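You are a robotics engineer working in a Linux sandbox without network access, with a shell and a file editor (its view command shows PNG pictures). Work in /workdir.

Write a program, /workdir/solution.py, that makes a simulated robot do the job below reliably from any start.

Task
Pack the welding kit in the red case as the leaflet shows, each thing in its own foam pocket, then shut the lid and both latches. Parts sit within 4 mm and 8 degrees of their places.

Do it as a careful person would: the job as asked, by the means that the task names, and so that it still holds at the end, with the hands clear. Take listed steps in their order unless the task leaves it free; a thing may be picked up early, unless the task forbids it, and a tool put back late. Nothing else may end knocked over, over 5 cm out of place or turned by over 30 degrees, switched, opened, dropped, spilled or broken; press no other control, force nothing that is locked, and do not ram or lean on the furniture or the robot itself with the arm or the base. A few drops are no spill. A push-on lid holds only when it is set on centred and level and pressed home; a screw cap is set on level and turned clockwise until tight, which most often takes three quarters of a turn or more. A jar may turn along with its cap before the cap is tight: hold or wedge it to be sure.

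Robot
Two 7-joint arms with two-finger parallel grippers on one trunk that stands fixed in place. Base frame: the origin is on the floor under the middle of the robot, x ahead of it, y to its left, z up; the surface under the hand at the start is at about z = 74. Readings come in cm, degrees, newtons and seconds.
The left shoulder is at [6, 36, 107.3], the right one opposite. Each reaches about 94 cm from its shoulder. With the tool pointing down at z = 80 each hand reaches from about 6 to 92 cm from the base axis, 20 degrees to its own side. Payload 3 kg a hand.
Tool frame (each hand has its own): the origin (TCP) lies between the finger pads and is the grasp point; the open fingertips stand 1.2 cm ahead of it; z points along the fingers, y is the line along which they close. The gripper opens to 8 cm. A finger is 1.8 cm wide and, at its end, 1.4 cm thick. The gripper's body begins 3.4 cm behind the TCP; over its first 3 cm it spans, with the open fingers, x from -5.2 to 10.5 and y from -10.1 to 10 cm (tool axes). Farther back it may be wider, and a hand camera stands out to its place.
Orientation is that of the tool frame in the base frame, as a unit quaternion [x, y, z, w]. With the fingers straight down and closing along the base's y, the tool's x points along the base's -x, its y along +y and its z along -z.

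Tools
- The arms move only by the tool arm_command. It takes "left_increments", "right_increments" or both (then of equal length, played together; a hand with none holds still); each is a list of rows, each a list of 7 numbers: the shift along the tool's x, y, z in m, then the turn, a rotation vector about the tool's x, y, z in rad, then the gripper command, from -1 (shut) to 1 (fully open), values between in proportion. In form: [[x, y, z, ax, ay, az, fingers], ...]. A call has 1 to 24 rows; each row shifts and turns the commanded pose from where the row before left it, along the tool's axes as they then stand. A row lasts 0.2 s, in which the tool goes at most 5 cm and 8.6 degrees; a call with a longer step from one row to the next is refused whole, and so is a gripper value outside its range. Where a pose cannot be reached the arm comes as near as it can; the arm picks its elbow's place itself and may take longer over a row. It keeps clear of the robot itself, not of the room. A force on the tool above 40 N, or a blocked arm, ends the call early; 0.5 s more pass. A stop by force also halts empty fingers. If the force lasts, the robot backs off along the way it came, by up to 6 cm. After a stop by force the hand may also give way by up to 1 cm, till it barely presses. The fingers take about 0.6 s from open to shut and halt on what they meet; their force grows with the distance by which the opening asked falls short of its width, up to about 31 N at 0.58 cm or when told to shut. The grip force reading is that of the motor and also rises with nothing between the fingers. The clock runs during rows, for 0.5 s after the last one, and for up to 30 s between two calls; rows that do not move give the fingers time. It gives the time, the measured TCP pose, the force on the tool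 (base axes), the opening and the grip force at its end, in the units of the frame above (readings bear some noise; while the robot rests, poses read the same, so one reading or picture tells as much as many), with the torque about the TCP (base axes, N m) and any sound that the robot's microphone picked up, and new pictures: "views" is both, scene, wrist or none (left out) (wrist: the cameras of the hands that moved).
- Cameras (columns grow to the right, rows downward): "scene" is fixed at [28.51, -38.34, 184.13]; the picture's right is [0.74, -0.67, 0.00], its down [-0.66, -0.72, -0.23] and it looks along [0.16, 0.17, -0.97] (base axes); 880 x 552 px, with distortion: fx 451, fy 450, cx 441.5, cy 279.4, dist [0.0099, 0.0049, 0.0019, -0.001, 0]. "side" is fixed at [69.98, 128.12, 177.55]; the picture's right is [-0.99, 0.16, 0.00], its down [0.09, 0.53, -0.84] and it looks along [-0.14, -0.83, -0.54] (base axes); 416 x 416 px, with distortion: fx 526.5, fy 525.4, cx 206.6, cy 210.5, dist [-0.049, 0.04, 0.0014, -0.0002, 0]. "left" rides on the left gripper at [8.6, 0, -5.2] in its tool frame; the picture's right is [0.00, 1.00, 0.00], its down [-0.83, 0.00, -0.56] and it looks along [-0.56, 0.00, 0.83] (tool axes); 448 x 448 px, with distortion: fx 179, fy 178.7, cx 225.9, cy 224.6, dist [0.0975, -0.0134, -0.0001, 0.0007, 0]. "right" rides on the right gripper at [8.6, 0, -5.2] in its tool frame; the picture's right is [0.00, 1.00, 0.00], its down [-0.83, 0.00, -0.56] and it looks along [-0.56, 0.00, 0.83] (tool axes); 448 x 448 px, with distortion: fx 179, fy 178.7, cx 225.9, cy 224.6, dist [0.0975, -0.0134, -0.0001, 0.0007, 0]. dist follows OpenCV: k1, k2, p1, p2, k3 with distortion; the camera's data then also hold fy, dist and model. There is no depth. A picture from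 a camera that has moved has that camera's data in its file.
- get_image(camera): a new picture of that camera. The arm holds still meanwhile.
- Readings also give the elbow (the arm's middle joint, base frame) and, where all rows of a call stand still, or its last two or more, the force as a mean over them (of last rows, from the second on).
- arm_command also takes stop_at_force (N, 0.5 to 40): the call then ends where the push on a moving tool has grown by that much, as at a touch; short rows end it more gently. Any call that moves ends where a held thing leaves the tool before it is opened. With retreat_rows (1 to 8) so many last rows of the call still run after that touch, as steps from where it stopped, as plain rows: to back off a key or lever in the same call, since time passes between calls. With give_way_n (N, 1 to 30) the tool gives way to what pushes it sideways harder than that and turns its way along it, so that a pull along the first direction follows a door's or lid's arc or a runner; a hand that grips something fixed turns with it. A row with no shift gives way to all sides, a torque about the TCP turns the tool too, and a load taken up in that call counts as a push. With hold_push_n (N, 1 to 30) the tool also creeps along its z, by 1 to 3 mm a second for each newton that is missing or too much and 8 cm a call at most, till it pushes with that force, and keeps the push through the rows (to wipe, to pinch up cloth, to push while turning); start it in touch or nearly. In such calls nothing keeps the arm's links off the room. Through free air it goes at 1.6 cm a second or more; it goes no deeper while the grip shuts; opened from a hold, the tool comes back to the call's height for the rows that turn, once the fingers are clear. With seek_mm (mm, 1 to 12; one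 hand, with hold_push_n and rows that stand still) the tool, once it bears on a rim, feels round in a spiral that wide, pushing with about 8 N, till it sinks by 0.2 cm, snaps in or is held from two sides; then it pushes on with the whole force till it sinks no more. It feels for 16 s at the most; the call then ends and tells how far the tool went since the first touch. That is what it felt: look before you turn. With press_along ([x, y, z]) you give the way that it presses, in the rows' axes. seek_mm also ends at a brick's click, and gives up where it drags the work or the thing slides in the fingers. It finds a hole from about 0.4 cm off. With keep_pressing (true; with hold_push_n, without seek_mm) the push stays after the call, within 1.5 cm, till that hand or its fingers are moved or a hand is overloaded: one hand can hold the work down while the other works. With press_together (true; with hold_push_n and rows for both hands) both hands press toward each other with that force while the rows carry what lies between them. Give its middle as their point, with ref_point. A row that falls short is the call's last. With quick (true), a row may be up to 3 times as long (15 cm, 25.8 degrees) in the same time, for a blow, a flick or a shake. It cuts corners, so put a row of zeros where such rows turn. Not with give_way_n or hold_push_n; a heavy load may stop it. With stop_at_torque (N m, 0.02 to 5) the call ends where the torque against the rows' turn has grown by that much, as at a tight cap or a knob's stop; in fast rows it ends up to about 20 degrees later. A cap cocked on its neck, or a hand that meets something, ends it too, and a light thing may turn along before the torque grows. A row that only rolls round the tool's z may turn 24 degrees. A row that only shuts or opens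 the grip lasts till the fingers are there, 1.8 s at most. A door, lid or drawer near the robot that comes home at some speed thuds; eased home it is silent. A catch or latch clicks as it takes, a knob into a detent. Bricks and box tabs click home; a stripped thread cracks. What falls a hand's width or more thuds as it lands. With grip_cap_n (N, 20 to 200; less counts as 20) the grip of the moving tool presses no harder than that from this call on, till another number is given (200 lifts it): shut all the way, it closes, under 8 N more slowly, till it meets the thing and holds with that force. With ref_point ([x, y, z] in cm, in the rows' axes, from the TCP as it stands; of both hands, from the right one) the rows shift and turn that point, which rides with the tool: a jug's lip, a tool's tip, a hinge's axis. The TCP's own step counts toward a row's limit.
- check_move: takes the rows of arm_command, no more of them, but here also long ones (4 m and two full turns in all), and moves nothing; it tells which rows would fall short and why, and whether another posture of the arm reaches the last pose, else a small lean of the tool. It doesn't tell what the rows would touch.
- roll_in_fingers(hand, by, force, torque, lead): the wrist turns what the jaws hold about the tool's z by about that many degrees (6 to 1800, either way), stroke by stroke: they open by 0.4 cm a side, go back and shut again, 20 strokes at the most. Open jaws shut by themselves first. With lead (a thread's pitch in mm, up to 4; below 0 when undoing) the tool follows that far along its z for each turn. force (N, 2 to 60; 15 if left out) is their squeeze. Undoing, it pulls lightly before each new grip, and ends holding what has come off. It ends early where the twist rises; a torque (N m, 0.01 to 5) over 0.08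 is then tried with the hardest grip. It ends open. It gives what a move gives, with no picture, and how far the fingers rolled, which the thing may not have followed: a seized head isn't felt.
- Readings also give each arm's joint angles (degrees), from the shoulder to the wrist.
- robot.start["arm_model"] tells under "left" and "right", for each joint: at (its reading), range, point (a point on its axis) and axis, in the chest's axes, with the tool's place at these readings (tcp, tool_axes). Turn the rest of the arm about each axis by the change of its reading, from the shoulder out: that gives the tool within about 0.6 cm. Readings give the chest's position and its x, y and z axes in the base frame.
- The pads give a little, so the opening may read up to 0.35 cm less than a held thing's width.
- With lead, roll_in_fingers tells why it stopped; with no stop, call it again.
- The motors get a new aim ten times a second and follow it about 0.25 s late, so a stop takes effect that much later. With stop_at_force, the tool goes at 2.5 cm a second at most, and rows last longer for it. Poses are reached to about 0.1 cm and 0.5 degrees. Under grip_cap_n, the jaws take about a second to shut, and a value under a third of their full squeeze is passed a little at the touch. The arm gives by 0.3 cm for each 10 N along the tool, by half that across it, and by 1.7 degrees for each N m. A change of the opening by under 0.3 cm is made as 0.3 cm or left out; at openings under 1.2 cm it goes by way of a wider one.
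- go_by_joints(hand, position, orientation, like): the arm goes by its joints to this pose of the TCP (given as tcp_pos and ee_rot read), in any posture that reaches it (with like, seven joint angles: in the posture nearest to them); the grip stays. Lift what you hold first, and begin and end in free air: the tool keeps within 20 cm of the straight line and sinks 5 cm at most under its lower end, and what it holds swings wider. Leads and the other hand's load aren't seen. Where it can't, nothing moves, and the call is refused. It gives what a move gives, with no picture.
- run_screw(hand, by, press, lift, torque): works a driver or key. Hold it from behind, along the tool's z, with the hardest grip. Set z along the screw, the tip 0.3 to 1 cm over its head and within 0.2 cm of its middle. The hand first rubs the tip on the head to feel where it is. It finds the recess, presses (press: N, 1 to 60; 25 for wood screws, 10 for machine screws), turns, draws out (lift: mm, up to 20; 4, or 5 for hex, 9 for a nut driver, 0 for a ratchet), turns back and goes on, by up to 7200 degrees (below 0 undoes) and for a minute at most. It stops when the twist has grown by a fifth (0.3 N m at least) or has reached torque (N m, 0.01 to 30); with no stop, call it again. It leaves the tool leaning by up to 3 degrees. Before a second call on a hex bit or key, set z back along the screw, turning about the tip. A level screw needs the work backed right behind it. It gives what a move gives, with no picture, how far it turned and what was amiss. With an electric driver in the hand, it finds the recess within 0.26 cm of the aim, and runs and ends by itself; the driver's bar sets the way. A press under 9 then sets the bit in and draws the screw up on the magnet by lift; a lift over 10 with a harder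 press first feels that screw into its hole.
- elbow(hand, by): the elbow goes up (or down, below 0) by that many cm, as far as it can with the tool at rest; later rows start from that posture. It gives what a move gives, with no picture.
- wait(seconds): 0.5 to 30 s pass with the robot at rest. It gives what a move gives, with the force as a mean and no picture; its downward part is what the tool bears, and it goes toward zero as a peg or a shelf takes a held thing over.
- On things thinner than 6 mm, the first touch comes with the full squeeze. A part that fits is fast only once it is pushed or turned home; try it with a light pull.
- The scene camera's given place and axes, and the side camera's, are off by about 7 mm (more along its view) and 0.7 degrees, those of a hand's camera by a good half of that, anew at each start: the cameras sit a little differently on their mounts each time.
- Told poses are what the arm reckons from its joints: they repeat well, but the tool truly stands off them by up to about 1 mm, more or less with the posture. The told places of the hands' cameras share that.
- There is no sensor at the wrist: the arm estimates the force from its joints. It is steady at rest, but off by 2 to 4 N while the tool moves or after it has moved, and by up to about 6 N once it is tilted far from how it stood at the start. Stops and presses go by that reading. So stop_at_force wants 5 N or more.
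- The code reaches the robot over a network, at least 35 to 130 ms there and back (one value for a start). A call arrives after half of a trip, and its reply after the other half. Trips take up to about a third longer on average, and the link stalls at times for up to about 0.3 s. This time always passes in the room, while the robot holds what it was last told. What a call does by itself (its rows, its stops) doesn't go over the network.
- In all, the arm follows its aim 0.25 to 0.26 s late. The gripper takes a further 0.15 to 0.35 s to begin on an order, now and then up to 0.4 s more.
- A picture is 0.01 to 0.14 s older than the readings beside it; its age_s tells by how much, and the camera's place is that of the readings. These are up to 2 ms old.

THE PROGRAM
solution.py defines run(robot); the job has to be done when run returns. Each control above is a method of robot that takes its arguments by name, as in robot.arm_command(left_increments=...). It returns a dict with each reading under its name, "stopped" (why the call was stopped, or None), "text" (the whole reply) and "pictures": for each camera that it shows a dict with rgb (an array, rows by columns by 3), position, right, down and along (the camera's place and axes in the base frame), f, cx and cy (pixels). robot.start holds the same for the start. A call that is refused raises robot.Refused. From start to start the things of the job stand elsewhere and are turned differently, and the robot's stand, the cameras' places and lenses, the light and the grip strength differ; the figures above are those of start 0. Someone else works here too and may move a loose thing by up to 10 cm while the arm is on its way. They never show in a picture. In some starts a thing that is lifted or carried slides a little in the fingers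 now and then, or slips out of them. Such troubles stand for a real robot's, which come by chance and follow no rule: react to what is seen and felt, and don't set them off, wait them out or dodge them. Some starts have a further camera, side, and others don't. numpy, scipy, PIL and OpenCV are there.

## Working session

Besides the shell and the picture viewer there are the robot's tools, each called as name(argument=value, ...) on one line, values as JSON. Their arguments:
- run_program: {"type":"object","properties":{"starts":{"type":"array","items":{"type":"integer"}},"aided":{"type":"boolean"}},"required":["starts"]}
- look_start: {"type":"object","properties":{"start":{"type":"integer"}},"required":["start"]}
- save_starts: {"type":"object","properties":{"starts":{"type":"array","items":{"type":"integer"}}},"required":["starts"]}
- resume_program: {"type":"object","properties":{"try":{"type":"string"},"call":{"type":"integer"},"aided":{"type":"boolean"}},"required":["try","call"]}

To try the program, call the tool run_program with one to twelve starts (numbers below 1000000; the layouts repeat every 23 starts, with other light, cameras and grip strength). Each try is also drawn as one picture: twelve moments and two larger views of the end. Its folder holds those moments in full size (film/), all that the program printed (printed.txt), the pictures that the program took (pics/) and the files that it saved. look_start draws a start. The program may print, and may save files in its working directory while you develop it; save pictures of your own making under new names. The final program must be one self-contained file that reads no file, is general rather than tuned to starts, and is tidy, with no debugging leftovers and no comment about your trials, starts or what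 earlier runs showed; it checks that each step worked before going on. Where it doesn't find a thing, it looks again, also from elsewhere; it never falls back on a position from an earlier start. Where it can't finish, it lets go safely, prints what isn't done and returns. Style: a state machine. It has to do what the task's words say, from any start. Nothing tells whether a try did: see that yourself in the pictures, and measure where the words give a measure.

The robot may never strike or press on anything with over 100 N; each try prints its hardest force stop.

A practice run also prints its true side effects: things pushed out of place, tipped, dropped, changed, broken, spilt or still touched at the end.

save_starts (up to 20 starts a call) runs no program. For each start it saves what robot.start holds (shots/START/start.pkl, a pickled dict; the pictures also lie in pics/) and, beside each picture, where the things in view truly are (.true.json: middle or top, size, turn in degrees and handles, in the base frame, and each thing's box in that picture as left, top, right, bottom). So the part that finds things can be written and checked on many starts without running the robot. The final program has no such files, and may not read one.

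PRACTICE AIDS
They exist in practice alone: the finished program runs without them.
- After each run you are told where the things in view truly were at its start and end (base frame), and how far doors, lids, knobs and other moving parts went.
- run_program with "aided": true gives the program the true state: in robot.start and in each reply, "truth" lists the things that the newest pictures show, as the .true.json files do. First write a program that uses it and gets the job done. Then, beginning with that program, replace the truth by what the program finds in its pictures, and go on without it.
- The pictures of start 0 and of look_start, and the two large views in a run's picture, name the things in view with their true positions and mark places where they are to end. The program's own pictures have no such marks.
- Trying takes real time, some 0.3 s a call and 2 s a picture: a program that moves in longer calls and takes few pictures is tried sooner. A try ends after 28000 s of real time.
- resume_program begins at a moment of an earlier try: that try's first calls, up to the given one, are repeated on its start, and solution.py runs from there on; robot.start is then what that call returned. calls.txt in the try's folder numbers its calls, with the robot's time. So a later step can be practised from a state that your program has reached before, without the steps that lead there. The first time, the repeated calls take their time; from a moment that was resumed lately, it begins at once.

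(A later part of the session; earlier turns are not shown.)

```bash
cd /workdir && cat runs/032_start8/debug.txt | cut -c1-220 | head -120; cat dev/k11.py; cat dev/debug.py
```

```text
[0s cpu1 call0] FIND_CASE 
   #0 spot 0.89 n1076 d[ 0.49 -0.13 -0.36] r[-0.1  0.   0.4] z75.82 t0
[8s cpu2 call4] CALIBRATE 
   #6 calibrate 0.97 n5222 d[0. 0. 0.] r[0. 0. 0.] z76.18 t0
   #12 calibrate 0.96 n5227 d[0. 0. 0.] r[0. 0. 0.] z76.18 t0
[59s cpu9 call32] SURVEY 
[121s cpu45 call70] CHOOSE welder(-5,-36,-178) woodenblo(-11,39,0) tapemeasu(-14,-24,-89) standfoot(23,30,37) standfoot(3,25,27) key(20,-32,11) marker(-3,-25,-65) coupler(15,41) coupler(7,34) smallcupd(-14,45) smallnose(
[121s cpu47 call70] INSPECT marker [ -3.3 -24.5] right yaw25 slant0 skew0 open2.7 lid105.0 direct 
   #26 inspect 0.80 n49 d[ 0.03 -0.06 -0.  ] r[-0.   0.  -0.4] z73.96 t0
[162s cpu48 call76] PICK marker [ -3.3 -24.6] right yaw25 slant0 skew0 open2.7 lid105.0 direct 
   #27 hover 0.78 n109 d[ 0.01  0.03 -0.02] r[-0.   0.  -0.1] z73.94 t0
   #27 last 0.77 n60 d[ 0.01  0.04 -0.  ] r[-0.   0.   0.1] z73.94 t0
   #28 load 0.81 n30 d[ 0.   -0.01  0.02] r[0.  0.  0.1]
[173s cpu48 call83] INSERT 
offset -0.22
   #29 load 0.74 n30 d[ 0. -0.  0.] r[0. 0. 0.]
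   #29 case 1.00 n249 d[-0.05 -0.   -0.01] r[ 0.  -0.1  0.1] z76.17 t0
      call90 arm_command [] stopped in row 9 (right hand): the force on the tool changed by as much as was asked; the commanded pose now lies on the row's line, as far along as the tool got
   down d[-0.02  0.06  0.64] r[0.  0.2 0.2] F[-1.6 -1.5  0.4] w1.41 q[ 20.  23.  -0. 140.   1.  16.  19.] (True, 0.3)
   #30 load 0.77 n30 d[ 0. -0.  0.] r[0. 0. 0.]
   #30 case 0.99 n254 d[-0.03  0.01  0.01] r[-0. -0.  0.] z76.18 t0
      call96 arm_command [] stopped in row 9 (right hand): the force on the tool changed by as much as was asked; the commanded pose now lies on the row's line, as far along as the tool got
   down d[ 0.01 -0.04  0.63] r[ 0.2  0.  -0.4] F[-2.2 -0.7  2.8] w1.41 q[ 20.  23.  -0. 141.   1.  16.  19.] (True, 0.3)
      call99 arm_command [] stopped in row 6 (right hand): the force on the tool changed by as much as was asked; the commanded pose now lies on the row's line, as far along as the tool got
   down d[ 0.1  -0.04  0.69] r[-0.4 -0.5  0.1] F[-1.9 -0.5  2. ] w1.41 q[ 21.  23.  -1. 141.   0.  16.  20.] (True, 0.3)
      call102 arm_command [] stopped in row 9 (right hand): the force on the tool changed by as much as was asked; the commanded pose now lies on the row's line, as far along as the tool got
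   down d[0.07 0.1  0.56] r[0.1 0.5 0.1] F[0.4 0.3 0.3] w1.41 q[ 20.  24.   0. 140.   1.  17.  18.] (True, 0.3)
      call105 arm_command [] stopped in row 9 (right hand): the force on the tool changed by as much as was asked; the commanded pose now lies on the row's line, as far along as the tool got
   down d[-0.09  0.05  0.59] r[ 0.3 -0.1  0.1] F[-1.9 -0.1  0.6] w1.41 q[ 20.  23.   0. 141.   1.  16.  19.] (True, 0.3)
      call108 arm_command [] stopped in row 6 (right hand): the force on the tool changed by as much as was asked; the commanded pose now lies on the row's line, as far along as the tool got
   down d[-0.07  0.08  0.61] r[-0.3 -0.1  0.1] F[-0.6 -0.9  0.7] w1.41 q[ 21.  23.  -1. 141.   0.  16.  20.] (True, 0.3)
      call111 arm_command [] stopped in row 7 (right hand): the force on the tool changed by as much as was asked; the commanded pose now lies on the row's line, as far along as the tool got
   down d[-0.08 -0.13  0.59] r[ 0.3  0.  -0.3] F[-0.1 -0.8  2.5] w1.41 q[ 20.  23.   0. 141.   1.  16.  19.] (True, 0.3)
      call114 arm_command [] stopped in row 9 (right hand): the force on the tool changed by as much as was asked; the commanded pose now lies on the row's line, as far along as the tool got
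   down d[ 0.06 -0.1   0.58] r[-0.3  0.   0.1] F[-0.7  0.2  1. ] w1.41 q[ 20.  23.  -1. 140.   0.  16.  19.] (True, 0.3)
   down d[0.24 0.05 0.37] r[-0.3 -0.1  0.1] F[-3.5 -0.8  1.2] w1.41 q[ 20.  24.  -1. 140.   0.  16.  19.] (False, 0.3)
[226s cpu49 call119] CHECK 
   #31 check 0.88 n45 d[ 0.02  0.   -0.07] r[-0.1  1.1  0.2] z75.41 t1
[227s cpu49 call120] CHOOSE 
[227s cpu55 call120] INSPECT stand foot [22.6 30.1] left yaw-163 slant15 skew20 open4.1 lid105.0  
   #32 inspect 0.97 n52 d[-0.    0.02 -0.  ] r[0.  0.  0.3] z74.00 t0
[245s cpu55 call126] CHOOSE welder(-5,-36,-178) woodenblo(-11,39,0) tapemeasu(-14,-24,-89) standfoot(23,30,37) standfoot(3,25,27) key(20,-32,11) coupler(15,41) coupler(7,34) smallcupd(-14,45) smallnose(13,33) largenose(5
[245s cpu60 call126] PICK stand foot [22.6 30.1] left yaw-143 slant15 skew0 open3.2 lid105.0  
      call129 go_by_joints [] stopped (left hand): the force on the tool passed its limit at 40 N (the readings are from after the stop); the commanded pose is now the measured one
PICK: the left arm did not get through (stopped (left hand): the force on the tool passed its limit at 40 N (the readings are from after the stop); the commanded pose is now the measured one)
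[256s cpu61 call129] RECOVER 
   #33 case 0.99 n262 d[ 0.01 -0.11 -0.  ] r[-0.   0.  -0.1] z76.18 t0
[273s cpu62 call139] CHOOSE welder(-5,-36,-178) woodenblo(-11,39,0) tapemeasu(-14,-24,-89) standfoot(23,30,37) standfoot(3,25,27) key(20,-32,11) coupler(15,41) coupler(7,34) smallcupd(-14,45) smallnose(13,33) largenose(5
[273s cpu66 call139] PICK stand foot [22.6 30.1] left yaw85 slant8 skew48 open6.3 lid105.0  
   #34 hover 0.93 n116 d[ 0.01  0.   -0.06] r[0. 0. 0.] z73.94 t0
   #34 last 0.88 n64 d[ 0.01  0.01 -0.  ] r[ 0.   0.  -0.1] z73.94 t0
      call148 arm_command [] stopped in row 1 (left hand): the held thing left the tool; the commanded pose is now the measured one
   #35 load 0.93 n42 d[ 0.31  0.01 -0.  ] r[ 0.   0.  -0.2]
[298s cpu66 call150] SET_DOWN 
   #36 load 0.91 n42 d[-0.   -0.01 -0.  ] r[0. 0. 0.]
   set d[ 0.05 -0.01 -0.09] r[0.  0.  0.1] F[-3.7  2.2  5.7] w1.97 q[ 25.  34.  -2. 121.  -8.  32. -30.] ()
[326s cpu67 call165] CHOOSE welder(-5,-36,-178) woodenblo(-11,39,0) tapemeasu(-14,-24,-89) standfoot(3,25,27) key(20,-32,11) coupler(15,41) coupler(7,34) smallcupd(-14,45) smallnose(13,33) largenose(5,41) mediumcup(17,22
[326s cpu68 call165] INSPECT stand foot [-0. 34.] right yaw-60 slant0 skew0 open3.2 lid105.0 direct 
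   #37 inspect 1.00 n46 d[-0.1   0.06 -0.  ] r[0.  0.  0.2] z74.00 t0
[337s cpu68 call172] PICK stand foot [-0.1 34.1] right yaw-60 slant0 skew0 open3.2 lid105.0 direct 
   #38 hover 0.97 n110 d[ 0.02 -0.    0.  ] r[0. 0. 0.] z74.00 t0
   #38 last 0.97 n64 d[ 0.03 -0.01 -0.  ] r[0.  0.  0.2] z74.00 t0
   #39 load 0.94 n44 d[ 0.02 -0.01  0.03] r[-0.   0.   0.1]
[348s cpu68 call179] INSERT 
offset 0.22
   #40 load 0.94 n44 d[0. 0. 0.] r[-0.  0. -0.]
   #40 case 1.00 n217 d[-0.    0.02  0.03] r[-0.  0.  0.] z76.22 t0
      call197 arm_command [] stopped in row 6 (right hand): the force on the tool changed by as much as was asked; the commanded pose now lies on the row's line, as far along as the tool got
   down d[ 0.01 -0.02  0.95] r[0.1 0.2 0. ] F[-1.1  0.2  1.2] w1.96 q[  9.  24.   1. 137.  -1.  19. -79.] (True, 0.0)
   #41 load 0.94 n44 d[0. 0. 0.] r[-0.  0. -0.]
   #41 case 1.00 n217 d[-0.02  0.01  0.02] r[-0.  0. -0.] z76.24 t0
      call203 arm_command [] stopped in row 6 (right hand): the force on the tool changed by as much as was asked; the commanded pose now lies on the row's line, as far along as the tool got
   down d[-0.04 -0.    0.91] r[0.1 0.2 0. ] F[-1.8 -1.3  1.3] w1.96 q[  9.  24.   1. 138.  -2.  19. -78.] (True, 0.0)
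      call206 arm_command [] stopped in row 8 (right hand): the force on the tool changed by as much as was asked; the commanded pose now lies on the row's line, as far along as the tool got
   down d[0.14 0.03 0.94] r[-0.3 -0.4  0.1] F[-1.3 -0.7  1.6] w1.96 q[ 10.  24.   1. 137.  -2.  18. -78.] (True, 0.0)
      call209 arm_command [] stopped in row 9 (right hand): the force on the tool changed by as much as was asked; the commanded pose now lies on the row's line, as far along as the tool got
   down d[0.05 0.1  0.92] r[ 0.2  0.1 -0.4] F[-1.3  0.4 -1.4] w1.96 q[  9.  24.   1. 137.  -1.  19. -78.] (True, 0.0)
      call212 arm_command [] stopped in row 5 (right hand): the force on the tool changed by as much as was asked; the commanded pose now lies on the row's line, as far along as the tool got
   down d[-0.05  0.1   0.92] r[0.2 0.1 0.1] F[-2.5 -0.3 -1.1] w1.96 q[  9.  24.   2. 138.  -2.  19. -78.] (True, 0.0)
      call215 arm_command [] stopped in row 7 (right hand): the force on the tool changed by as much as was asked; the commanded pose now lies on the row's line, as far along as the tool got
   down d[-0.15 -0.09  0.96] r[-0.3  0.1  0. ] F[-3.5  1.3  0.6] w1.96 q[  9.  24.   1. 138.  -2.  19. -78.] (True, 0.0)
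      call218 arm_command [] stopped in row 8 (right hand): the force on the tool changed by as much as was asked; the commanded pose now lies on the row's line, as far along as the tool got
   down d[-0.06 -0.03  0.93] r[ 0.  -0.1  0.2] F[-1.6 -0.2  0.1] w1.96 q[  9.  24.   1. 138.  -2.  19. -78.] (True, 0.0)
      call221 arm_command [] stopped in row 18 (right hand): the force on the tool changed by as much as was asked; the commanded pose now lies on the row's line, as far along as the tool got
   down d[ 0.1  -0.13 -0.07] r[-0.1  0.   0.2] F[-3.9 -0.3 -0.1] w1.96 q[  9.  25.   1. 137.  -2.  18. -78.] (True, 0.0)
[408s cpu69 call223] CHECK 
   #42 check 0.99 n56 d[ 0.01  0.02 -0.06] r[-1.3  0.5 -0.4] z75.18 t1
[408s cpu69 call224] CHOOSE 
[408s cpu70 call224] INSPECT stand foot [ 3.  24.6] left yaw27 slant0 skew0 open3.2 lid105.0 direct 
   #43 inspect 0.99 n47 d[-0.03  0.   -0.  ] r[-0.   0.   0.5] z73.97 t0
[419s cpu70 call230] PICK stand foot [ 2.9 24.6] left yaw27 slant0 skew0 open3.2 lid105.0 direct 
   #44 hover 0.95 n111 d[ 0.01  0.01 -0.02] r[-0.  0. -0.] z73.95 t0
   #44 last 0.95 n64 d[ 0.04  0.03 -0.  ] r[-0.  0.  0.] z73.95 t0
   #45 load 0.93 n44 d[0.01 0.01 0.02] r[0. 0. 0.]
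[431s cpu70 call237] INSERT 
offset -0.22
   #46 load 0.91 n44 d[ 0. -0.  0.] r[0. 0. 0.]
   #46 case 1.00 n90 d[ 0.09  0.04 -0.02] r[ 0.  -0.  -0.2] z76.22 t0
      call252 arm_command [] stopped in row 10 (left hand): the force on the tool changed by as much as was asked; the commanded pose now lies on the row's line, as far along as the tool got
   down d[ 0.06 -0.07  0.93] r[-0.4  0.1  0. ] F[-2.   2.   0.8] w1.96 q[ 56.  60.   2.  67.  -2.  52. -33.] (True, 0.5)
   #47 load 0.91 n44 d[ 0. -0.  0.] r[0. 0. 0.]
   #47 case 1.00 n86 d[-0.   -0.04  0.01] r[-0. -0.  0.] z76.23 t0
   down d[-0.   -0.01  0.93] r[ 0.   0.1 -0. ] F[-3.8  1.6  6.1] w1.96 q[ 55.  60.   2.  67.  -2.  53. -32.] (False, 0.5)
      call261 arm_command [] stopped in row 10 (left hand): the force on the tool changed by as much as was asked; the commanded pose now lies on the row's line, as far along as the tool got
   down d[0.06 0.04 0.96] r[ 0.1  0.1 -0. ] F[-2.8  0.4  2.9] w1.96 q[ 55.  60.   2.  67.  -2.  53. -32.] (True, 0.5)
      call264 arm_command [] stopped in row 10 (left hand): the force on the tool changed by as much as was asked; the commanded pose now lies on the row's line, as far along as the tool got
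   down d[0.07 0.04 0.93] r[0.  0.1 0.1] F[-4.3  0.3  4.2] w1.96 q[ 55.  60.   2.  67.  -3.  53. -32.] (True, 0.5)
   down d[-0.05  0.12  0.51] r[ 0.3 -0.3  0.1] F[-1.8  0.1  1. ] w1.96 q[ 55.  60.   2.  67.  -3.  52. -32.] (False, 0.5)
[483s cpu71 call269] CHECK 
   #48 check 0.98 n56 d[-0.03 -0.02 -0.05] r[ 1.4 -1.   0.1] z75.17 t2
[484s cpu71 call270] CHOOSE 
[484s cpu72 call270] INSPECT key [ 20.4 -31.9] right yaw-79 slant8 skew0 open2.8 lid105.0 direct 
   #49 inspect 0.93 n60 d[-0.04 -0.02  0.  ] r[ 0.  -0.   0.3] z73.99 t0
[500s cpu73 call278] PICK key [ 20.4 -31.9] right yaw-78 slant8 skew0 open2.8 lid105.0 direct 
   #50 hover 0.90 n160 d[ 0.    0.01 -0.03] r[0.  0.  0.1] z73.96 t0
   #50 last 0.89 n100 d[ 0.01 -0.   -0.  ] r[0. 0. 0.] z73.96 t0
   #51 load 0.93 n76 d[ 0.01 -0.02  0.01] r[-0.  -0.  -0.4]
[524s cpu75 call289] INSERT 
offset 0.22
   #52 load 0.91 n77 d[-0.    0.01 -0.  ] r[-0. -0.  0.]
# insert the long parts with a deliberate offset along their length, to test PRESS
def script(job):
    survey, insert, accept = job.survey, job.insert, job.accept
    skip = [p for p in POCKETS if p.kind not in (MARKER, FOOT, KEY)]
    Scene.empty_pockets = lambda s: [p for p in POCKETS if p not in s.packed and (p not in skip or not s.loose)]
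    missing = Scene.missing
    done = set()
    def bad_insert():
        pocket = job.pocket; pose = pocket.pose
        if pocket not in done:
            done.add(pocket); k = len(done)
            off = 0.22 * (-1) ** (k + int(job.scene.bench[0, 3]))
            pocket.pose = pose @ (shift(x=off) if pocket.kind is FOOT else shift(y=off))
            print('offset', off)
        try: return insert()
        finally:
            if pocket in job.scene.packed: job.scene.packed[pocket] = pose @ inverse(pocket.pose) @ job.scene.packed[pocket]
            pocket.pose = pose
    def only_survey():
        Scene.empty_pockets = lambda s: [p for p in POCKETS if p not in s.packed]
        job.resume = State.CHOOSE
        job.scan(job.BENCH_POINTS)
        job.scan_behind_lid([MARKER, FOOT, KEY])
        Scene.empty_pockets = lambda s: [p for p in POCKETS if p not in s.packed and p not in skip]
        job.planner.fetch = lambda hold: None
        return State.CHOOSE
    Scene.empty_pockets = lambda s: [p for p in POCKETS if p not in s.packed]
    job.survey, job.insert = only_survey, bad_insert
    job.review = lambda: (job.set_lid(None), State.FINISH)[1]
    job.run()


# ---- development only: notes and logs
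import pickle, time, os
np.set_printoptions(suppress=True, precision=2, linewidth=170)
LOG = dict(log=[], notes=[])
import builtins
_dbg = open('debug.txt', 'w')
def print(*a, show=False):
    builtins.print(*a, file=_dbg, flush=True)
    if show: builtins.print(*a)
_look = Arm.look
def _logged_look(self):
    v = _look(self); r = self.reply
    pic = {k: x for k, x in r['pictures'][self.side].items()}
    LOG['log'].append(dict(side=self.side, pic=pic, tool=self.pose, width=self.width, truth=r.get('truth'), time=r['time'], load=self.load and (self.load.kind.name, self.load.pose.copy())))
    return v
Arm.look = _logged_look
def _delta(a, b):
    return f"d{(a[:3,3]-b[:3,3])} r{Rotation.from_matrix(a[:3,:3]@b[:3,:3].T).as_rotvec(degrees=True).round(1)}"
def snapshot(job, **more):
    s = job.scene; h = job.hold
    LOG.setdefault('snaps', []).append(dict(case=s.case.copy(), bench=s.bench.copy(), lid=s.lid, folds=dict(s.folds), n=len(LOG['log']), call=CALLS[0],
        loose=[(p.kind.name, p.pose.copy(), p.staged) for p in s.loose], packed={POCKETS.index(k): v.copy() for k, v in s.packed.items()},
        hold=h and (h.arm.side, h.latch, h.tilts, h.low), arms=[(a.pose.copy(), a.angles.copy(), a.width) for a in job.arms], **more))
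def note(job, what, *a):
    t = max(arm.reply['time'] for arm in job.arms); n = len(LOG['log']) - 1
    if isinstance(what, State):
        extra = ''
        if what in (State.INSPECT, State.PICK, State.PULL):
            p = job.plan; g = p.part.pose @ p.grasp.before
            extra = f"{p.part.kind.name} {carry(inverse(job.scene.bench),p.part.pose[:3,3])[:2].round(1)} {p.arm.side} yaw{np.degrees(np.arctan2(-g[0,1]-g[1,0],g[1,1]-g[0,0])):.0f} slant{slant(g):.0f} skew{apart(p.grasp.before,p.grasp.after)[1]:.0f} open{p.opening:.1f} lid{job.scene.lid} {'direct' if p.direct else ''} {'' if p.pull is None else p.pull}"
        if what is State.CHOOSE and job.scene and len(job.scene.loose) != getattr(job, '_n', 0) - 1:
            extra = ' '.join(f"{p.kind.name.replace(' ','')[:9]}{tuple(carry(inverse(job.scene.bench),p.pose[:3,3])[:2].round().astype(int).tolist())+((round(heading(p.pose)),) if p.kind.repeat else ())}".replace(' ','') for p in job.scene.loose)
        if what is State.CHOOSE: job._n = len(job.scene.loose)
        if what in (State.CHOOSE, State.SEARCH, State.RECOVER, State.TRACE) and job.scene: snapshot(job, state=what.name, lost=job.lost and (job.lost.kind.name, job.lost.pose))
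        print(f"[{t:.0f}s cpu{time.process_time():.0f} call{CALLS[0]}] {what.name} {extra}")
    elif a and isinstance(a[0], Fit):
        f = a[0]; ref = a[1]
        if what == 'load': text = _delta(inverse(a[3]) @ f.pose, inverse(a[3]) @ ref)
        else: text = _delta(f.pose, ref)
        print(f"   #{n} {what} {f.agreement:.2f} n{f.count} {text}" + (f" z{f.pose[2,3]:.2f} t{np.degrees(np.arccos(np.clip(f.pose[2,2],-1,1))):.0f}" if what != 'load' else ''))
        LOG['notes'].append((n, what, f.pose, a[2].name if len(a) > 2 else None, job.scene and job.scene.case.copy()))
    elif a and isinstance(a[0], Arm):
        print(f"   {what} {_delta(a[0].pose, a[1])} F{a[0].force} w{a[0].width} q{a[0].angles.round()} {a[2:]}")
    else:
        print('  ', what, *a)
_follow = Scene.follow_case
def _logged_follow(self, view, solids=()):
    before = self.case; found = _follow(self, view, solids); note(JOB[0], "case", found or Fit(before), before); return found
Scene.follow_case = _logged_follow
JOB = []
CALLS = [0]
class Counting:
    def __init__(s, r): s.r = r
    def __getattr__(s, k):
        f = getattr(s.r, k)
        if k in ('start', 'Refused'): return f
        def call(**kw):
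            CALLS[0] += 1; out = f(**kw)
            heard = [l for l in out['text'].split('\n') if 'heard' in l]
            if heard or out.get('stopped'): print(f"      call{CALLS[0]} {k}", heard, out.get('stopped'))
            return out
        return call
def script(job): job.run()
def run(robot):
    job = Job(Counting(robot)); JOB[:] = [job]
    try: script(job)
    finally:
        LOG.update(case=job.scene and job.scene.bench, mounts={a.side: a.mount for a in job.arms}, cameras={a.side: a.camera for a in job.arms})
        print('mounts', [(a.mount[:3,3], turn_of(a.mount)) for a in job.arms])
        pickle.dump(LOG, open('log.pkl', 'wb'))
```

```bash
cd /workdir && cat src/b_models.py src/d_arm.py
```

```text
# ---------------------------------------------------------------------------- the hand

FINGERTIP = 1.2
FULL_OPENING = 8.0
CAMERA_AT = np.array([8.6, 0.0, -5.2])
CAMERA_SLANT = 34.0
PALM = [box(-2.1, 2.1, -10.1, 10.1, -10, -3.4), box(-3.1, 3.1, -5, 5, -10, -6.5), box(-5.2, -2, -1.5, 1.5, -8, -4.1)]
CAMERA_BODY = [box(-1.3, 1.3, -1.6, 1.6, -1.9, 0).moved(frame(CAMERA_AT, (0, -CAMERA_SLANT, 0))),
               rod((8, 0, -7), (2.5, 0, -9.5), 0.6)]
WRIST = [disc(4.7, -27, -10), box(-3.4, 3.4, -9.5, 0, -14.9, -10.3), box(-1.2, 1.2, 0, 10.2, -12.7, -10)]
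FINGER = [box(-0.9, 0.9, 0, 1.4, -0.6, FINGERTIP), box(-1, 1, 0, 1.8, -2.15, -0.6), box(-1.05, 1.05, 0, 2.7, -3.4, -2.15),
          box(-0.95, 0.95, -0.7, 0, -2.6, 0).moved(frame((0, 1.4, 0.1), (30, 0, 0)))]


def fingers(opening):
    return moved(shift(y=opening / 2), FINGER) + moved(spin(z=180) @ shift(y=opening / 2), FINGER)


# ---------------------------------------------------------------------------- the case and the bench

BENCH_HEIGHT = 74.0
FOAM_HEIGHT = 2.18
FOAM_TOP = BENCH_HEIGHT + FOAM_HEIGHT
RIM = 1.0
HINGE = (12.0, 0.0, RIM)
LID_OPEN = 105.0
LATCHES = (-11.0, 11.0)


def walls(z0, z1):
    return [box(-11.7, -11.3, -19.2, 19.2, z0, z1), box(11.3, 11.7, -19.2, 19.2, z0, z1),
            box(-11.7, 11.7, -19.2, -18.8, z0, z1), box(-11.7, 11.7, 18.8, 19.2, z0, z1)]


FOAM = box(-11.3, 11.3, -18.8, 18.8, -FOAM_HEIGHT, 0, "foam")
POCKET_FLOOR = box(-11.3, 11.3, -18.8, 18.8, -FOAM_HEIGHT, -1.6)
SUNK_FOAM = box(-11.3, 11.3, -18.8, 18.8, -FOAM_HEIGHT, -0.15)
TRAY = walls(-FOAM_HEIGHT, RIM) + [box(-13.2, -11.7, -5.2, 5.2, -1.2, 0.2)]
LID = walls(RIM, 4.8) + [box(-11.7, 11.7, -19.2, 19.2, 4.4, 4.8)]
KEEPERS = [box(-12.3, -11.7, latch - 1.4, latch + 1.4, 0.1, 0.8) for latch in LATCHES]
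FLAP = box(-4.5, 1.1, -1.5, 1.5, -0.9, 0.3)

BENCH = box(-21.6, 47.6, -45.7, 150, -6, -FOAM_HEIGHT)
STAND = [box(26.35, 47.6, -26, 26, 16.05, 18), box(26.35, 47.6, -26, -24.2, -FOAM_HEIGHT, 18),
         box(26.35, 47.6, 24.2, 26, -FOAM_HEIGHT, 18)]
LEAFLET = [box(0, 3, -22.5, 21, 0, 31).moved(shift(26.4, 0, 18.2) @ spin(y=31)), box(35, 47.6, -22.5, 21, 18, 31)]
FURNITURE = STAND + LEAFLET + [box(-60, 50, -56, -45.7, -20, 100), box(47.6, 58, -50, 150, -20, 100),
                     box(14, 47.6, 49, 66, -FOAM_HEIGHT, 5.5), box(13, 47.6, 64, 110, -FOAM_HEIGHT, 9),
                     box(24, 47.6, 60, 110, 9, 45)]


def lid_frame(angle):
    """How the lid is moved from shut when it stands open by an angle."""
    return frame(HINGE, (0, angle, 0)) @ inverse(frame(HINGE))


def flap_frame(latch, fold):
    """The hinge of a latch's flap on the shut lid, with the flap folded down by an angle."""
    return frame((-12.8, latch, 3.1), (0, -fold, 0))


def polygon_edges(corners, step=0.3):
    """Points along a clockwise polygon: their places, tangents and outward ways."""
    corners = np.c_[corners, np.zeros(len(corners))]
    points, along = [], []
    for a, b in zip(corners, np.roll(corners, -1, 0)):
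        length = np.linalg.norm(b - a)
        if length > 0.8:
            points.append(a + spread(0.15, length - 0.15, step)[:, None] * unit(b - a))
            along.append(points[-1] * 0 + unit(b - a))
    return np.vstack(points), np.vstack(along), np.cross((0, 0, 1), np.vstack(along))


def oblong_edges(x0, x1, y0, y1):
    return polygon_edges([(x1, y1), (x1, y0), (x0, y0), (x0, y1)])


def circle_edges(x, y, radius, z=0.0):
    ring = circle(max(12, int(radius * 20)))
    return ring * radius + (x, y, z), np.cross((0, 0, 1), ring), ring


def carry_edges(pose, edges):
    points, along, out, contrast = edges
    return carry(pose, points), along @ pose[:3, :3].T, out @ pose[:3, :3].T, contrast


def joined(edge_sets):
    return tuple(np.vstack(column) for column in zip(*edge_sets))


def painted(edges, colour):
    """Edges, with the contrast of the colour that lies inside them."""
    return (*edges, np.tile(CONTRASTS[colour], (len(edges[0]), 1)))


# ---------------------------------------------------------------------------- the kit

# How the colour just outside a thing differs from its own. The fourth figure takes a step of either sign.
CONTRASTS = {"dark": (0.33, 0.33, 0.33, 0), "hole": (0.33, 0.33, 0.33, 0), "white": (-0.33, -0.33, -0.33, 0),
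             "pale": (-0.33, -0.33, -0.33, 0), "metal": (0, 0, 0, 1), "blue": (0.6, 0.3, -0.9, 0), "yellow": (-0.3, -0.3, 0.6, 0),
             "orange": (-0.7, 0.25, 0.45, 0), "green": (0.45, -0.9, 0.45, 0), "wood": (-0.7, 0, 0.7, 0)}
HUES = {"blue": (-136, 30), "yellow": (50, 14), "orange": (26, 13), "green": (143, 30), "wood": (36, 14)}


@dataclass
class Grip:
    """Where the fingertips take a part, and how wide it is there. At yaw 0 they close along its y.

    They may also close askew on a bar, which turns it into line, lean sideways on a round one,
    and take a thin one off their middle.
    """
    at: tuple
    width: float
    yaws: tuple = tuple(range(0, 360, 5))
    skews: tuple = ()
    leans: tuple = ()
    offsets: tuple = ()


SKEWS = (-58, -48, -35, -20, 20, 35, 48, 58)
LEANS = (-10, -5, 5, 10)


@dataclass(eq=False)
class Kind:
    """A sort of part, with its pockets (x, y, yaw). It looks the same after a turn by repeat.

    Pressed on at one of its tops, it can be drawn along the bench toward one of the headings in pulls.
    After a fall it is tilted by at most topple, or else looks just as if it were; on its side, by lying.
    It is then held by one of its cores, and may be let go with a tilt of up to sway.
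    """
    name: str
    solids: list
    grips: list
    pockets: list
    depth: float = 1.6
    repeat: float = 0.0
    outlines: list = None
    focus: float = 1.3
    tops: tuple = ()
    pulls: tuple = ()
    topple: float = 180.0
    lying: float = 90.0
    cores: list = None
    sway: float = 20.0
    faint: tuple = ()

    def __post_init__(self):
        self.shell = cloud(self.solids, 0.6)
        self.skin = Skin(self.shell[self.shell[:, 2] > 0.3], 2.0)
        self.height = self.shell[:, 2].max()
        self.middle, self.half = (self.shell.max(0) + self.shell.min(0)) / 2, np.ptp(self.shell, axis=0) / 2
        self.size = np.linalg.norm(self.half)
        self.colours = {solid.colour for solid in self.solids} - {""}
        self.colours -= {"hole", "metal"} if self.colours & {"dark", "green"} else set()
        self.radius = np.hypot(*self.shell[:, :2].T).max()
        self.outlines = self.outlines or [circle_edges(x, y, self.radius + 0.06) for x, y, _ in self.pockets]
        self.cores = self.cores or self.solids[:1]
        side, top = np.sin(np.radians(self.lying)), np.cos(np.radians(self.lying))
        self.ups = np.array([(0, 0, 1), (side, 0, top), (-side, 0, top), (0, 1, 0), (0, -1, 0), (0, 0, -1)])

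    def laid(self, pose, up):
        """The frame turned about the part's middle until its direction up is up, and lowered onto the bench."""
        pose = turned(pose @ shift(*self.middle), turn_between(pose[:3, :3] @ up, (0, 0, 1))) @ shift(*-self.middle)
        return shift(z=BENCH_HEIGHT - carry(pose, self.shell)[:, 2].min()) @ pose

    def settled(self, pose):
        """The nearest frame in which the part rests on the bench."""
        ups = self.ups if self.repeat else carry(spin(z=bearing(pose[2])), self.ups)
        return self.laid(pose, ups[(ups @ pose[2, :3]).argmax()])

    def edges(self, eye, tumbled=False):
        """The edges that show from eye; for a part that has tumbled, the faint ones too."""
        found = []
        for solid in self.solids + list(self.faint) * tumbled:
            if solid.colour:
                edges = painted(solid.outline(eye, np.clip(self.radius / 8, 0.12, 0.5)), solid.colour)
                alike = [other for other in self.solids if other is not solid and other.colour == solid.colour]
                lost = hidden(alike, eye, edges[0], -0.01, np.inf) | hidden(self.solids, eye, edges[0], -0.03)
                found.append([column[~lost] for column in edges])
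        return joined(found)


def mark(radius, z, colour, x=0.0, y=0.0):
    return disc(radius, z, z + 0.01, colour, x, y)


def cup(size, radius, height, bore, y):
    return Kind(f"{size} cup die", [disc(radius, 0, height, "dark"), mark(bore, height, "hole")],
                [Grip((0, 0, 1.9), 2 * radius)], [(-3.23, y, 0)])


def nose(size, radius, shoulder, height, tip, y):
    return Kind(f"{size} nose die",
                [disc(radius, 0, shoulder, "dark"), disc(tip, shoulder, height, "dark"), mark(0.41, height, "hole")],
                [Grip((0, 0, shoulder + 0.3), 2 * tip)], [(-8.63, y, 0)],
                cores=[disc(radius, 0, shoulder), disc(tip, 0, height)],
                faint=(mark(radius - 0.05, shoulder, "metal"), mark(tip - 0.05, height, "metal")))


WELDER = Kind(
    "welder",
    [box(-5.31, -0.6, -4.73, 5.01, 0.1, 4.15, "green"), rod((-0.6, 2.35, 2.15), (11.1, 2.35, 2.15), 1.69, "green"),
     box(-5.67, -4.5, -5.24, -0.06, 3.9, 4.2, "green"), box(-6.7, -4.5, -5.24, 0, 0, 3.7),
     box(-7.45, -5.31, 0.2, 4.7, 0.4, 3.8), box(-14.55, -7.45, 0.69, 4.19, 1.25, 2.97, "metal"),
     mark(0.36, 2.97, "hole", -12.95, 2.4), mark(0.36, 2.97, "hole", -10.36, 2.4),
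     box(0.7, 13.2, -5, -1.6, 0, 2.8), box(11.1, 14.6, -2, 3.2, 1, 2.7), disc(1.35, 4.15, 5.9, "", -2.7, -0.15)],
    [Grip((-3.68, -1.3, 2.85), 6.16, (90, 270))], [(5.6, 3.48, -90)], 1.6, 360,
    [polygon_edges([(9.9, 18.22), (9.9, 11.07), (10.41, 11.07), (10.41, 8.95), (10.81, 8.95), (10.81, 3.9),
                    (9.92, 3.9), (9.92, -7.86), (8.86, -7.86), (8.86, -11.26), (3.51, -11.26), (3.51, -9.76),
                    (0.46, -9.76), (0.46, 2.91), (3.81, 2.91), (3.81, -7.78), (6.05, -7.78), (6.05, 3.9),
                    (0.19, 3.9), (0.19, 10.33), (5.56, 10.33), (5.56, 11.07), (6.07, 11.07), (6.07, 18.22)])], 3.3,
    topple=15, cores=[box(-6.76, -0.6, -2.2, -0.4, 0, 4.15)], sway=0)
CUPS = [cup("small", 1.58, 3.1, 1.1, 15.845), cup("medium", 1.88, 3.2, 1.35, 10.54),
        cup("large", 2.28, 3.42, 1.69, 4.433)]
NOSES = [nose("small", 1.58, 1.88, 3.48, 0.91, 15.84), nose("medium", 1.88, 2.0, 3.6, 1.18, 10.535),
         nose("large", 2.28, 2.05, 3.78, 1.53, 4.433)]
DIES = CUPS + NOSES
COUPLER = Kind("coupler", [disc(1.44, 0, 3.38), mark(1.44, 3.39, "white"), mark(0.98, 3.4, "hole")],
               [Grip((0, 0, 1.9), 2.88)], [(2.98, 16.055, 0), (2.98, 12.25, 0)], focus=3.3, topple=90,
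               faint=(disc(1.44, 0, 3.38, "pale"),))
BOLT = Kind("bolt", [disc(0.33, 0, 2.5, "metal"), disc(0.65, 2.5, 3.3, "metal"), mark(0.33, 3.3, "hole")],
            [Grip((0, 0, 2.3), 1.3, offsets=(-0.6, 0.6))], [(2.185, y, 0) for y in (-12.785, -14.988, -17.19)],
            outlines=[circle_edges(2.185, y, 0.39) for y in (-12.785, -14.988, -17.19)], focus=3.3,
            lying=82, cores=[disc(0.65, 2.5, 3.3), disc(0.33, 0, 3.3), disc(0.33, 0.5, 2)], sway=0,
            faint=(disc(0.33, 0, 2.5, "pale"), disc(0.65, 2.5, 3.3, "pale")))
TAPE = Kind(
    "tape measure",
    [box(-2.45, 2.45, -2.45, 0.25, 0, 2.6, "yellow"), disc(2.2, 0, 2.6, "yellow", 0.25, 0.25),
     disc(1.3, 0, 2.6, "yellow", -1.15, 1.15), box(-2.45, 0.25, 0, 1.15, 0, 2.6, "yellow"),
     box(-1.15, 0.25, 0, 2.45, 0, 2.6, "yellow"), mark(1.46, 2.6, "dark")],
    [Grip((0, -0.4, 1.7), 4.9, (90, 270), (-15, 15)), Grip((-0.4, 0, 1.7), 4.9, (0, 180), (-15, 15))],
    [(7.595, -14.99, -90)], 1.2, 360,
    [oblong_edges(5.01, 10.18, -17.58, -12.4)], tops=((0, 0, 2.6),), pulls=tuple(range(0, 360, 30)),
    cores=[box(-2.45, 2.45, -2.45, 2.45, 0, 2.6)])
MARKER = Kind(
    "marker", [box(-0.75, 0.75, -5, 1.8, 1.02, 1.06, "white"), box(-0.31, 0.31, -5, 1.8, 1.06, 1.5, "white"),
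               box(-0.7, 0.7, -5, 1.8, 0, 1.02), rod((0, 1.8, 0.75), (0, 5, 0.75), 0.77, "dark")],
    [Grip((0, y, 0.45), 1.5, (90, 270), SKEWS, LEANS) for y in (0, -1.5, 1.5, -2.8, 2.8, -4, 4)],
    [(-5.625, -0.965, -90)], 0.7, 360,
    [oblong_edges(-10.71, -0.54, -1.85, -0.08)],
    tops=tuple((0, y, 1.5) for y in (0, -2, 2.5, -4, 4)), pulls=(90, 270, 70, 110, 250, 290), topple=45,
    cores=[box(-0.75, 0.75, y - 1, y + 1, 0.4, 1.1) for y in (0, -2, 2.8, -4, 4)], sway=7)
FOOT = Kind("stand foot", [box(-4, 4, -1, 1, 0, 2.2, "blue"), mark(0.4, 2.2, "white")],
            [Grip((x, 0, z), 2.0, (0, 180), SKEWS) for x in (0, -1.5, 1.5, -2.8, 2.8) for z in (1.15, 1.6)],
            [(-2.02, -8.27, 90), (-8.82, -8.27, 90)], 1.0, 180,
            [oblong_edges(-3.085, -0.96, -12.335, -4.21), oblong_edges(-9.88, -7.755, -12.335, -4.21)],
            tops=tuple((x, 0, 2.2) for x in (0, -2.5, 2.5)), pulls=(0, 180, -15, 15, 165, 195),
            cores=[box(x - 1, x + 1, -1, 1, 0, 2.2) for x in (0, -1.5, 1.5, -3, 3)], sway=7)
KEY = Kind(
    "key", [box(-0.76, 0.76, -3.35, 3.35, 0.17, 1.41, "orange"), box(-0.61, 0.61, -3.35, 3.35, 0, 1.58, "orange"),
            box(-0.61, 0.61, -3.55, 3.55, 0.17, 1.41, "orange"), rod((0.8, 0, 0.8), (11.1, 0, 0.8), 0.31, "dark")],
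    [Grip((0, y, 0.6), 1.6, (90, 270), SKEWS) for y in (-1.7, 1.7, -2.6, 2.6)]
    + [Grip((x, 0, 0.25), 0.6, (0, 180), SKEWS) for x in (2.6, 4.5)], [(-5.425, -16.275, 90)], 0.73, 360,
    [polygon_edges([(-1.74, -15.39), (-1.74, -17.16), (-9.09, -17.16), (-9.09, -15.39), (-5.88, -15.39),
                    (-5.88, -4.87), (-4.99, -4.87), (-4.99, -15.39)])],
    tops=tuple((0, y, 1.6) for y in (0, -2.5, 2.5)), pulls=(0, 45, 90, 270, 315), topple=45,
    cores=[box(-0.78, 0.78, y - 1, y + 1, 0.17, 1.41) for y in (-1.7, 1.7, -2.5, 2.5)]
    + [box(x - 1, x + 1, -0.3, 0.3, 0.7, 0.9) for x in (2.6, 4.5)], sway=7)
KIT = [WELDER, *DIES, COUPLER, BOLT, TAPE, MARKER, FOOT, KEY]  # In the order of the leaflet.
BLOCK = Kind("wooden block", [box(-4.6, 4.6, -1.35, 1.35, 0, 1.8, "wood")], [], [], repeat=180)


@dataclass(eq=False)
class Pocket:
    """A pocket in the foam: the frame of its part in the case's, and the edges of its mouth."""
    kind: Kind
    pose: np.ndarray
    edges: tuple


POCKETS = [Pocket(kind, frame((x, y, -kind.depth), (0, 0, yaw)), painted(outline, "dark"))
           for kind in KIT for (x, y, yaw), outline in zip(kind.pockets, kind.outlines)]


# ---------------------------------------------------------------------------- the arms

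class Setback(Exception):
    """A step did not work out as planned."""


class NoWay(Setback):
    """No move could be planned."""


@dataclass
class Load:
    """A part in the fingers: its frame in the tool's, its width, and how well the camera saw it there."""
    kind: Kind
    pose: np.ndarray
    width: float
    agreement: float = 0.0


class Arm:
    """One arm: its readings, its kinematics with the elbow up, and its moves."""

    BODY = Skin(cloud(PALM + CAMERA_BODY + WRIST, 1.1), 3.5)
    FINGER = Skin(cloud(FINGER, 0.4), 1.2)
    ELBOW_PLAY = np.array([0.5, 0.5, 1, 1, 1, 1.5, 1.5, 1.5, 1.5, 1.5, 1])
    CENTRING = np.array([0, 0, 1.0, 0, 0.15, 0, 0])
    JOINT_MARGINS = np.array([[10, -10], [8, -8], [20, -20], [30, -3], [20, -20], [8, -8], [10, -10]])

    def __init__(self, robot, side):
        self.robot, self.side = robot, side
        model = robot.start["arm_model"][side]
        chest = frame(robot.start["chest position"])
        chest[:3, :3] = np.transpose(robot.start["chest axes"])
        self.rest_angles = np.array(model["at"], float)
        self.limits = np.array(model["range"], float) + self.JOINT_MARGINS
        self.pivots = carry(chest, model["point"])
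        self.axes = unit(np.array(model["axis"]) @ chest[:3, :3].T)
        self.shoulder, self.sense = self.pivots[0], np.sign(self.axes[0, 2])
        self.column = disc(11, -35, 8).moved(frame(self.shoulder))
        self.parking = tool(self.shoulder + (32, 0, 20))
        self.sounds = ""
        self.read(robot.start)
        self.camera = inverse(self.pose) @ camera_frame(robot.start["pictures"][side])
        self.mount = np.eye(4)
        self.load = None
        self.rest_pose = self.aim = self.pose
        self.opening = min(self.width, FULL_OPENING)

    def read(self, reply):
        self.reply = reply
        self.pose = frame(reply[self.side + "_tcp_pos"],
                          Rotation.from_quat(reply[self.side + "_ee_rot"]).as_rotvec(degrees=True))
        self.width = reply[self.side + "_width"]
        self.force = np.array(reply[self.side + "_contact_force"], float)
        self.angles = np.array(reply[self.side + "_joint angles"], float)
        self.sounds += "".join(line for line in reply["text"].splitlines() if "heard" in line)

    def make_way(self, y):
        """Moves the parking place out on the arm's own side, if it lies within 27 cm of that y."""
        side = np.sign(self.shoulder[1])
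        out = max(0.0, 27 - side * (self.shoulder[1] - y))
        self.parking = tool(self.shoulder + (32 - 0.4 * out, side * out, 20))

    @property
    def holds_load(self):
        return self.width > self.load.width - min(0.8, 0.6 * self.load.width)

    # Kinematics

    def chain(self, angles):
        """The joints' points and axes and the tool's pose, for each row of joint angles."""
        motion = np.tile(np.eye(4), (len(angles), 1, 1))
        pivots, axes = [], []
        for pivot, axis, change in zip(self.pivots, self.axes, np.radians(angles - self.rest_angles).T):
            pivots.append(motion[:, :3, :3] @ pivot + motion[:, :3, 3])
            axes.append(motion[:, :3, :3] @ axis)
            step = np.tile(np.eye(4), (len(angles), 1, 1))
            step[:, :3, :3] = Rotation.from_rotvec(change[:, None] * axis).as_matrix()
            step[:, :3, 3] = pivot - step[:, :3, :3] @ pivot
            motion = motion @ step
        return np.stack(pivots, 1), np.stack(axes, 1), motion @ self.rest_pose

    def slopes(self, angles):
        """The tool's pose, and how each joint shifts it (in units of 30 cm) and turns it."""
        pivots, axes, poses = self.chain(angles)
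        return poses, np.concatenate([np.cross(axes, poses[:, None, :3, 3] - pivots) / 30, axes], 2)

    def postures(self, poses):
        """The joint angles for each pose, and whether they are well in range."""
        poses = np.array(poses)
        wrists = poses[:, :3, 3] - 21 * poses[:, :3, 2] - self.shoulder
        yaw = np.degrees(np.arctan2(-poses[:, 0, 1] - poses[:, 1, 0], poses[:, 1, 1] - poses[:, 0, 0]))
        middle = self.limits[6].mean()
        angles = np.tile([0.0, 0, 0, 125, 0, 55, 0], (len(poses), 1))
        angles[:, 0] = self.sense * bearing(wrists.T)
        angles[:, 6] = self.sense * (bearing(wrists.T) - yaw)
        for pull in np.geomspace(0.3, 3e-4, 14):
            reached, slopes = self.slopes(angles)
            twist = Rotation.from_matrix(poses[:, :3, :3] @ reached[:, :3, :3].transpose(0, 2, 1)).as_rotvec()
            miss = np.c_[(poses - reached)[:, :3, 3] / 30, twist]
            change = np.linalg.solve(slopes @ slopes.transpose(0, 2, 1) + pull * np.diag(self.CENTRING + 0.02),
                                     slopes @ miss[..., None] - pull * (self.CENTRING * np.radians(angles))[..., None])
            angles += np.degrees(np.clip(change[..., 0], -0.5, 0.5))
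        angles[:, 6] = middle + (angles[:, 6] - middle + 180) % 360 - 180
        return angles, self.in_range(angles) & (np.abs(miss).max(1) < 0.002)

    def in_range(self, angles, excess=0.0):
        return ((angles >= self.limits[:, 0] - excess) & (angles <= self.limits[:, 1] + excess)).all(1)

    def links(self, angles):
        """Balls that cover the links: their middles for each row of joint angles, and their radii."""
        pivots, axes, _ = self.chain(angles)
        wrist, inward, back = pivots[:, 5], axes[:, 5] * self.sense, unit(pivots[:, 3] - pivots[:, 5])
        back = axes[:, 4] * np.sign((axes[:, 4] * back).sum(1, keepdims=True))
        balls = [(wrist + along * back + aside * inward, radius) for along, aside, radius in (
            (0, 1, 5.5), (0, 7.5, 5.8), (7, 7.5, 5.5), (14, 5, 6.5), (21, 1.5, 7), (29, 0, 7), (36, 0, 7.5))]
        balls += [(pivots[:, 3] + aside * axes[:, 3], 7.5) for aside in (-5, 5)]
        balls += [(pivots[:, 2], 7.5), ((pivots[:, 2] + pivots[:, 0]) / 2, 7)]
        return np.stack([middle for middle, _ in balls], 1), np.array([radius for _, radius in balls])

    @classmethod
    def hand_room(cls, poses, solids, opening, load=None, enough=1.5):
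        """How much room the hand has to spare at each pose; below zero if it touches."""
        aside = np.zeros_like(poses)
        aside[:, :3, 3] = poses[:, :3, 1] * np.reshape(opening, (-1, 1)) / 2
        skins = [(poses, cls.BODY, 0.3), (poses + aside, cls.FINGER, 0), ((poses - aside) @ spin(z=180), cls.FINGER, 0)]
        spare = np.full(len(poses), float(enough))
        for at, skin, pad in skins + ([(poses @ load.pose, load.kind.skin, 0)] if load else []):
            free = spare > -0.5
            spare[free] = np.minimum(spare[free], skin.clearance(solids, at[free], enough + pad) - pad)
        return spare

    def link_room(self, angles, solids):
        middles, radii = self.links(angles)
        return (distance(solids, middles) - radii - self.ELBOW_PLAY).min(1)

    def room_in(self, angles, solids, opening, load=None, enough=1.5):
        """How much room the whole arm has to spare in each posture."""
        return np.minimum(self.link_room(angles, solids),
                          self.hand_room(self.chain(angles)[2], solids + [self.column], opening, load, enough))

    def room(self, poses, solids, opening, load=None, enough=1.5):
        """How much room the whole arm has to spare at each pose; below zero where it cannot reach."""
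        poses = np.reshape(poses, (-1, 4, 4))
        spare = self.hand_room(poses, solids + [self.column], opening, load, enough)
        free = spare > -0.3
        if free.any():
            angles, reachable = self.postures(poses[free])
            spare[free] = np.where(reachable, np.minimum(spare[free], self.link_room(angles, solids)), -1)
        return spare

    def solids(self, pose=None):
        """The arm as an obstacle, where it is or with its tool at a pose."""
        angles = self.angles[None] if pose is None else self.postures([pose])[0]
        (middles,), radii = self.links(angles)
        balls = [*zip(middles, radii), *((self.shoulder + aside * self.chain(angles)[1][0, 1], 7.7) for aside in (-6, 6))]
        hand = PALM + CAMERA_BODY + WRIST + fingers(self.width)
        hand += moved(self.load.pose, self.load.kind.solids) if self.load else []
        return (moved(self.pose if pose is None else pose, hand) + [self.column]
                + [disc(radius + 1, -radius, radius).moved(frame(middle)) for middle, radius in balls])

    # Moves

    def command(self, rows, **options):
        self.read(self.robot.arm_command(**{self.side + "_increments": rows}, **options))
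        return self.reply["stopped"]

    def row(self, step=np.eye(4)):
        return [*map(float, step[:3, 3] / 100), *map(float, np.radians(turn_of(step))),
                float(np.clip(2 * self.opening / FULL_OPENING - 1, -1, 1))]

    def travel(self, *goals, step=2.0, turn=4.0, **options):
        """Goes straight through the poses, in rows of at most step and turn. Tells whether it was stopped."""
        poses = [self.aim]
        for goal in goals:
            start, change = poses[-1], inverse(poses[-1]) @ goal
            count = max(1, int(np.ceil(max(np.divide(apart(start, goal), (step, turn))) - 1e-6)))
            poses += [start @ frame(change[:3, 3] * share, turn_of(change) * share)
                      for share in np.arange(1, count + 1) / count]
        rows = [self.row(inverse(a) @ b) for a, b in zip(poses, poses[1:])]
        for first in range(0, len(rows), 24):
            if self.command(rows[first:first + 24], **options):
                self.aim = self.pose
                return True
        self.aim = poses[-1]
        return False

    def move(self, *goals, **options):
        """Goes straight through the poses, where nothing should be in the way."""
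        self.travel(*goals, **options)
        self.check_arrival()

    def glide(self, pose, angles):
        """Goes slowly, in rows, along the way that the joints would take to a pose in a posture."""
        self.move(*self.chain(np.linspace(self.angles, angles, 5))[2][1:-1], pose, step=1.6, turn=5)

    def swing(self, pose, angles):
        """Goes to a pose in a posture: by the joints, unless there is a load or the robot refuses that."""
        if self.load:
            self.glide(pose, angles)
            if np.abs(self.angles - angles).max() < 4:
                return
        try:
            self.read(self.robot.go_by_joints(hand=self.side, position=pose[:3, 3].tolist(), like=angles.tolist(),
                                              orientation=Rotation.from_matrix(pose[:3, :3]).as_quat().tolist()))
            self.aim = pose
        except self.robot.Refused:
            self.glide(pose, angles)
        self.check_arrival()

    def check_arrival(self):
        far, angle = apart(self.pose, self.aim)
        if self.load and not self.holds_load:
            raise Setback(f"the {self.load.kind.name} has slipped out of the fingers")
        if self.reply["stopped"] or far > 1.0 or angle > 4:
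            self.aim = self.pose
            raise Setback(f"the {self.side} arm did not get through ({self.reply['stopped'] or 'out of reach'})")

    def grip(self, opening, squeeze=200):
        self.opening = float(np.clip(opening, 0, FULL_OPENING))
        self.command([self.row()] * 4, grip_cap_n=squeeze)

    def release(self, gap):
        self.grip(self.load.width + gap + 0.2)
        self.load = None

    def lay_down(self):
        """Lowers the load onto whatever is under it and lets go."""
        self.travel(shift(z=BENCH_HEIGHT - self.aim[2, 3]) @ self.aim, step=0.3, stop_at_force=6)
        self.release(0.8)
        self.move(shift(z=5) @ self.aim, step=1)

    def look(self):
        self.command([self.row()], views="wrist")
        return View(self.reply["pictures"][self.side], self)
```

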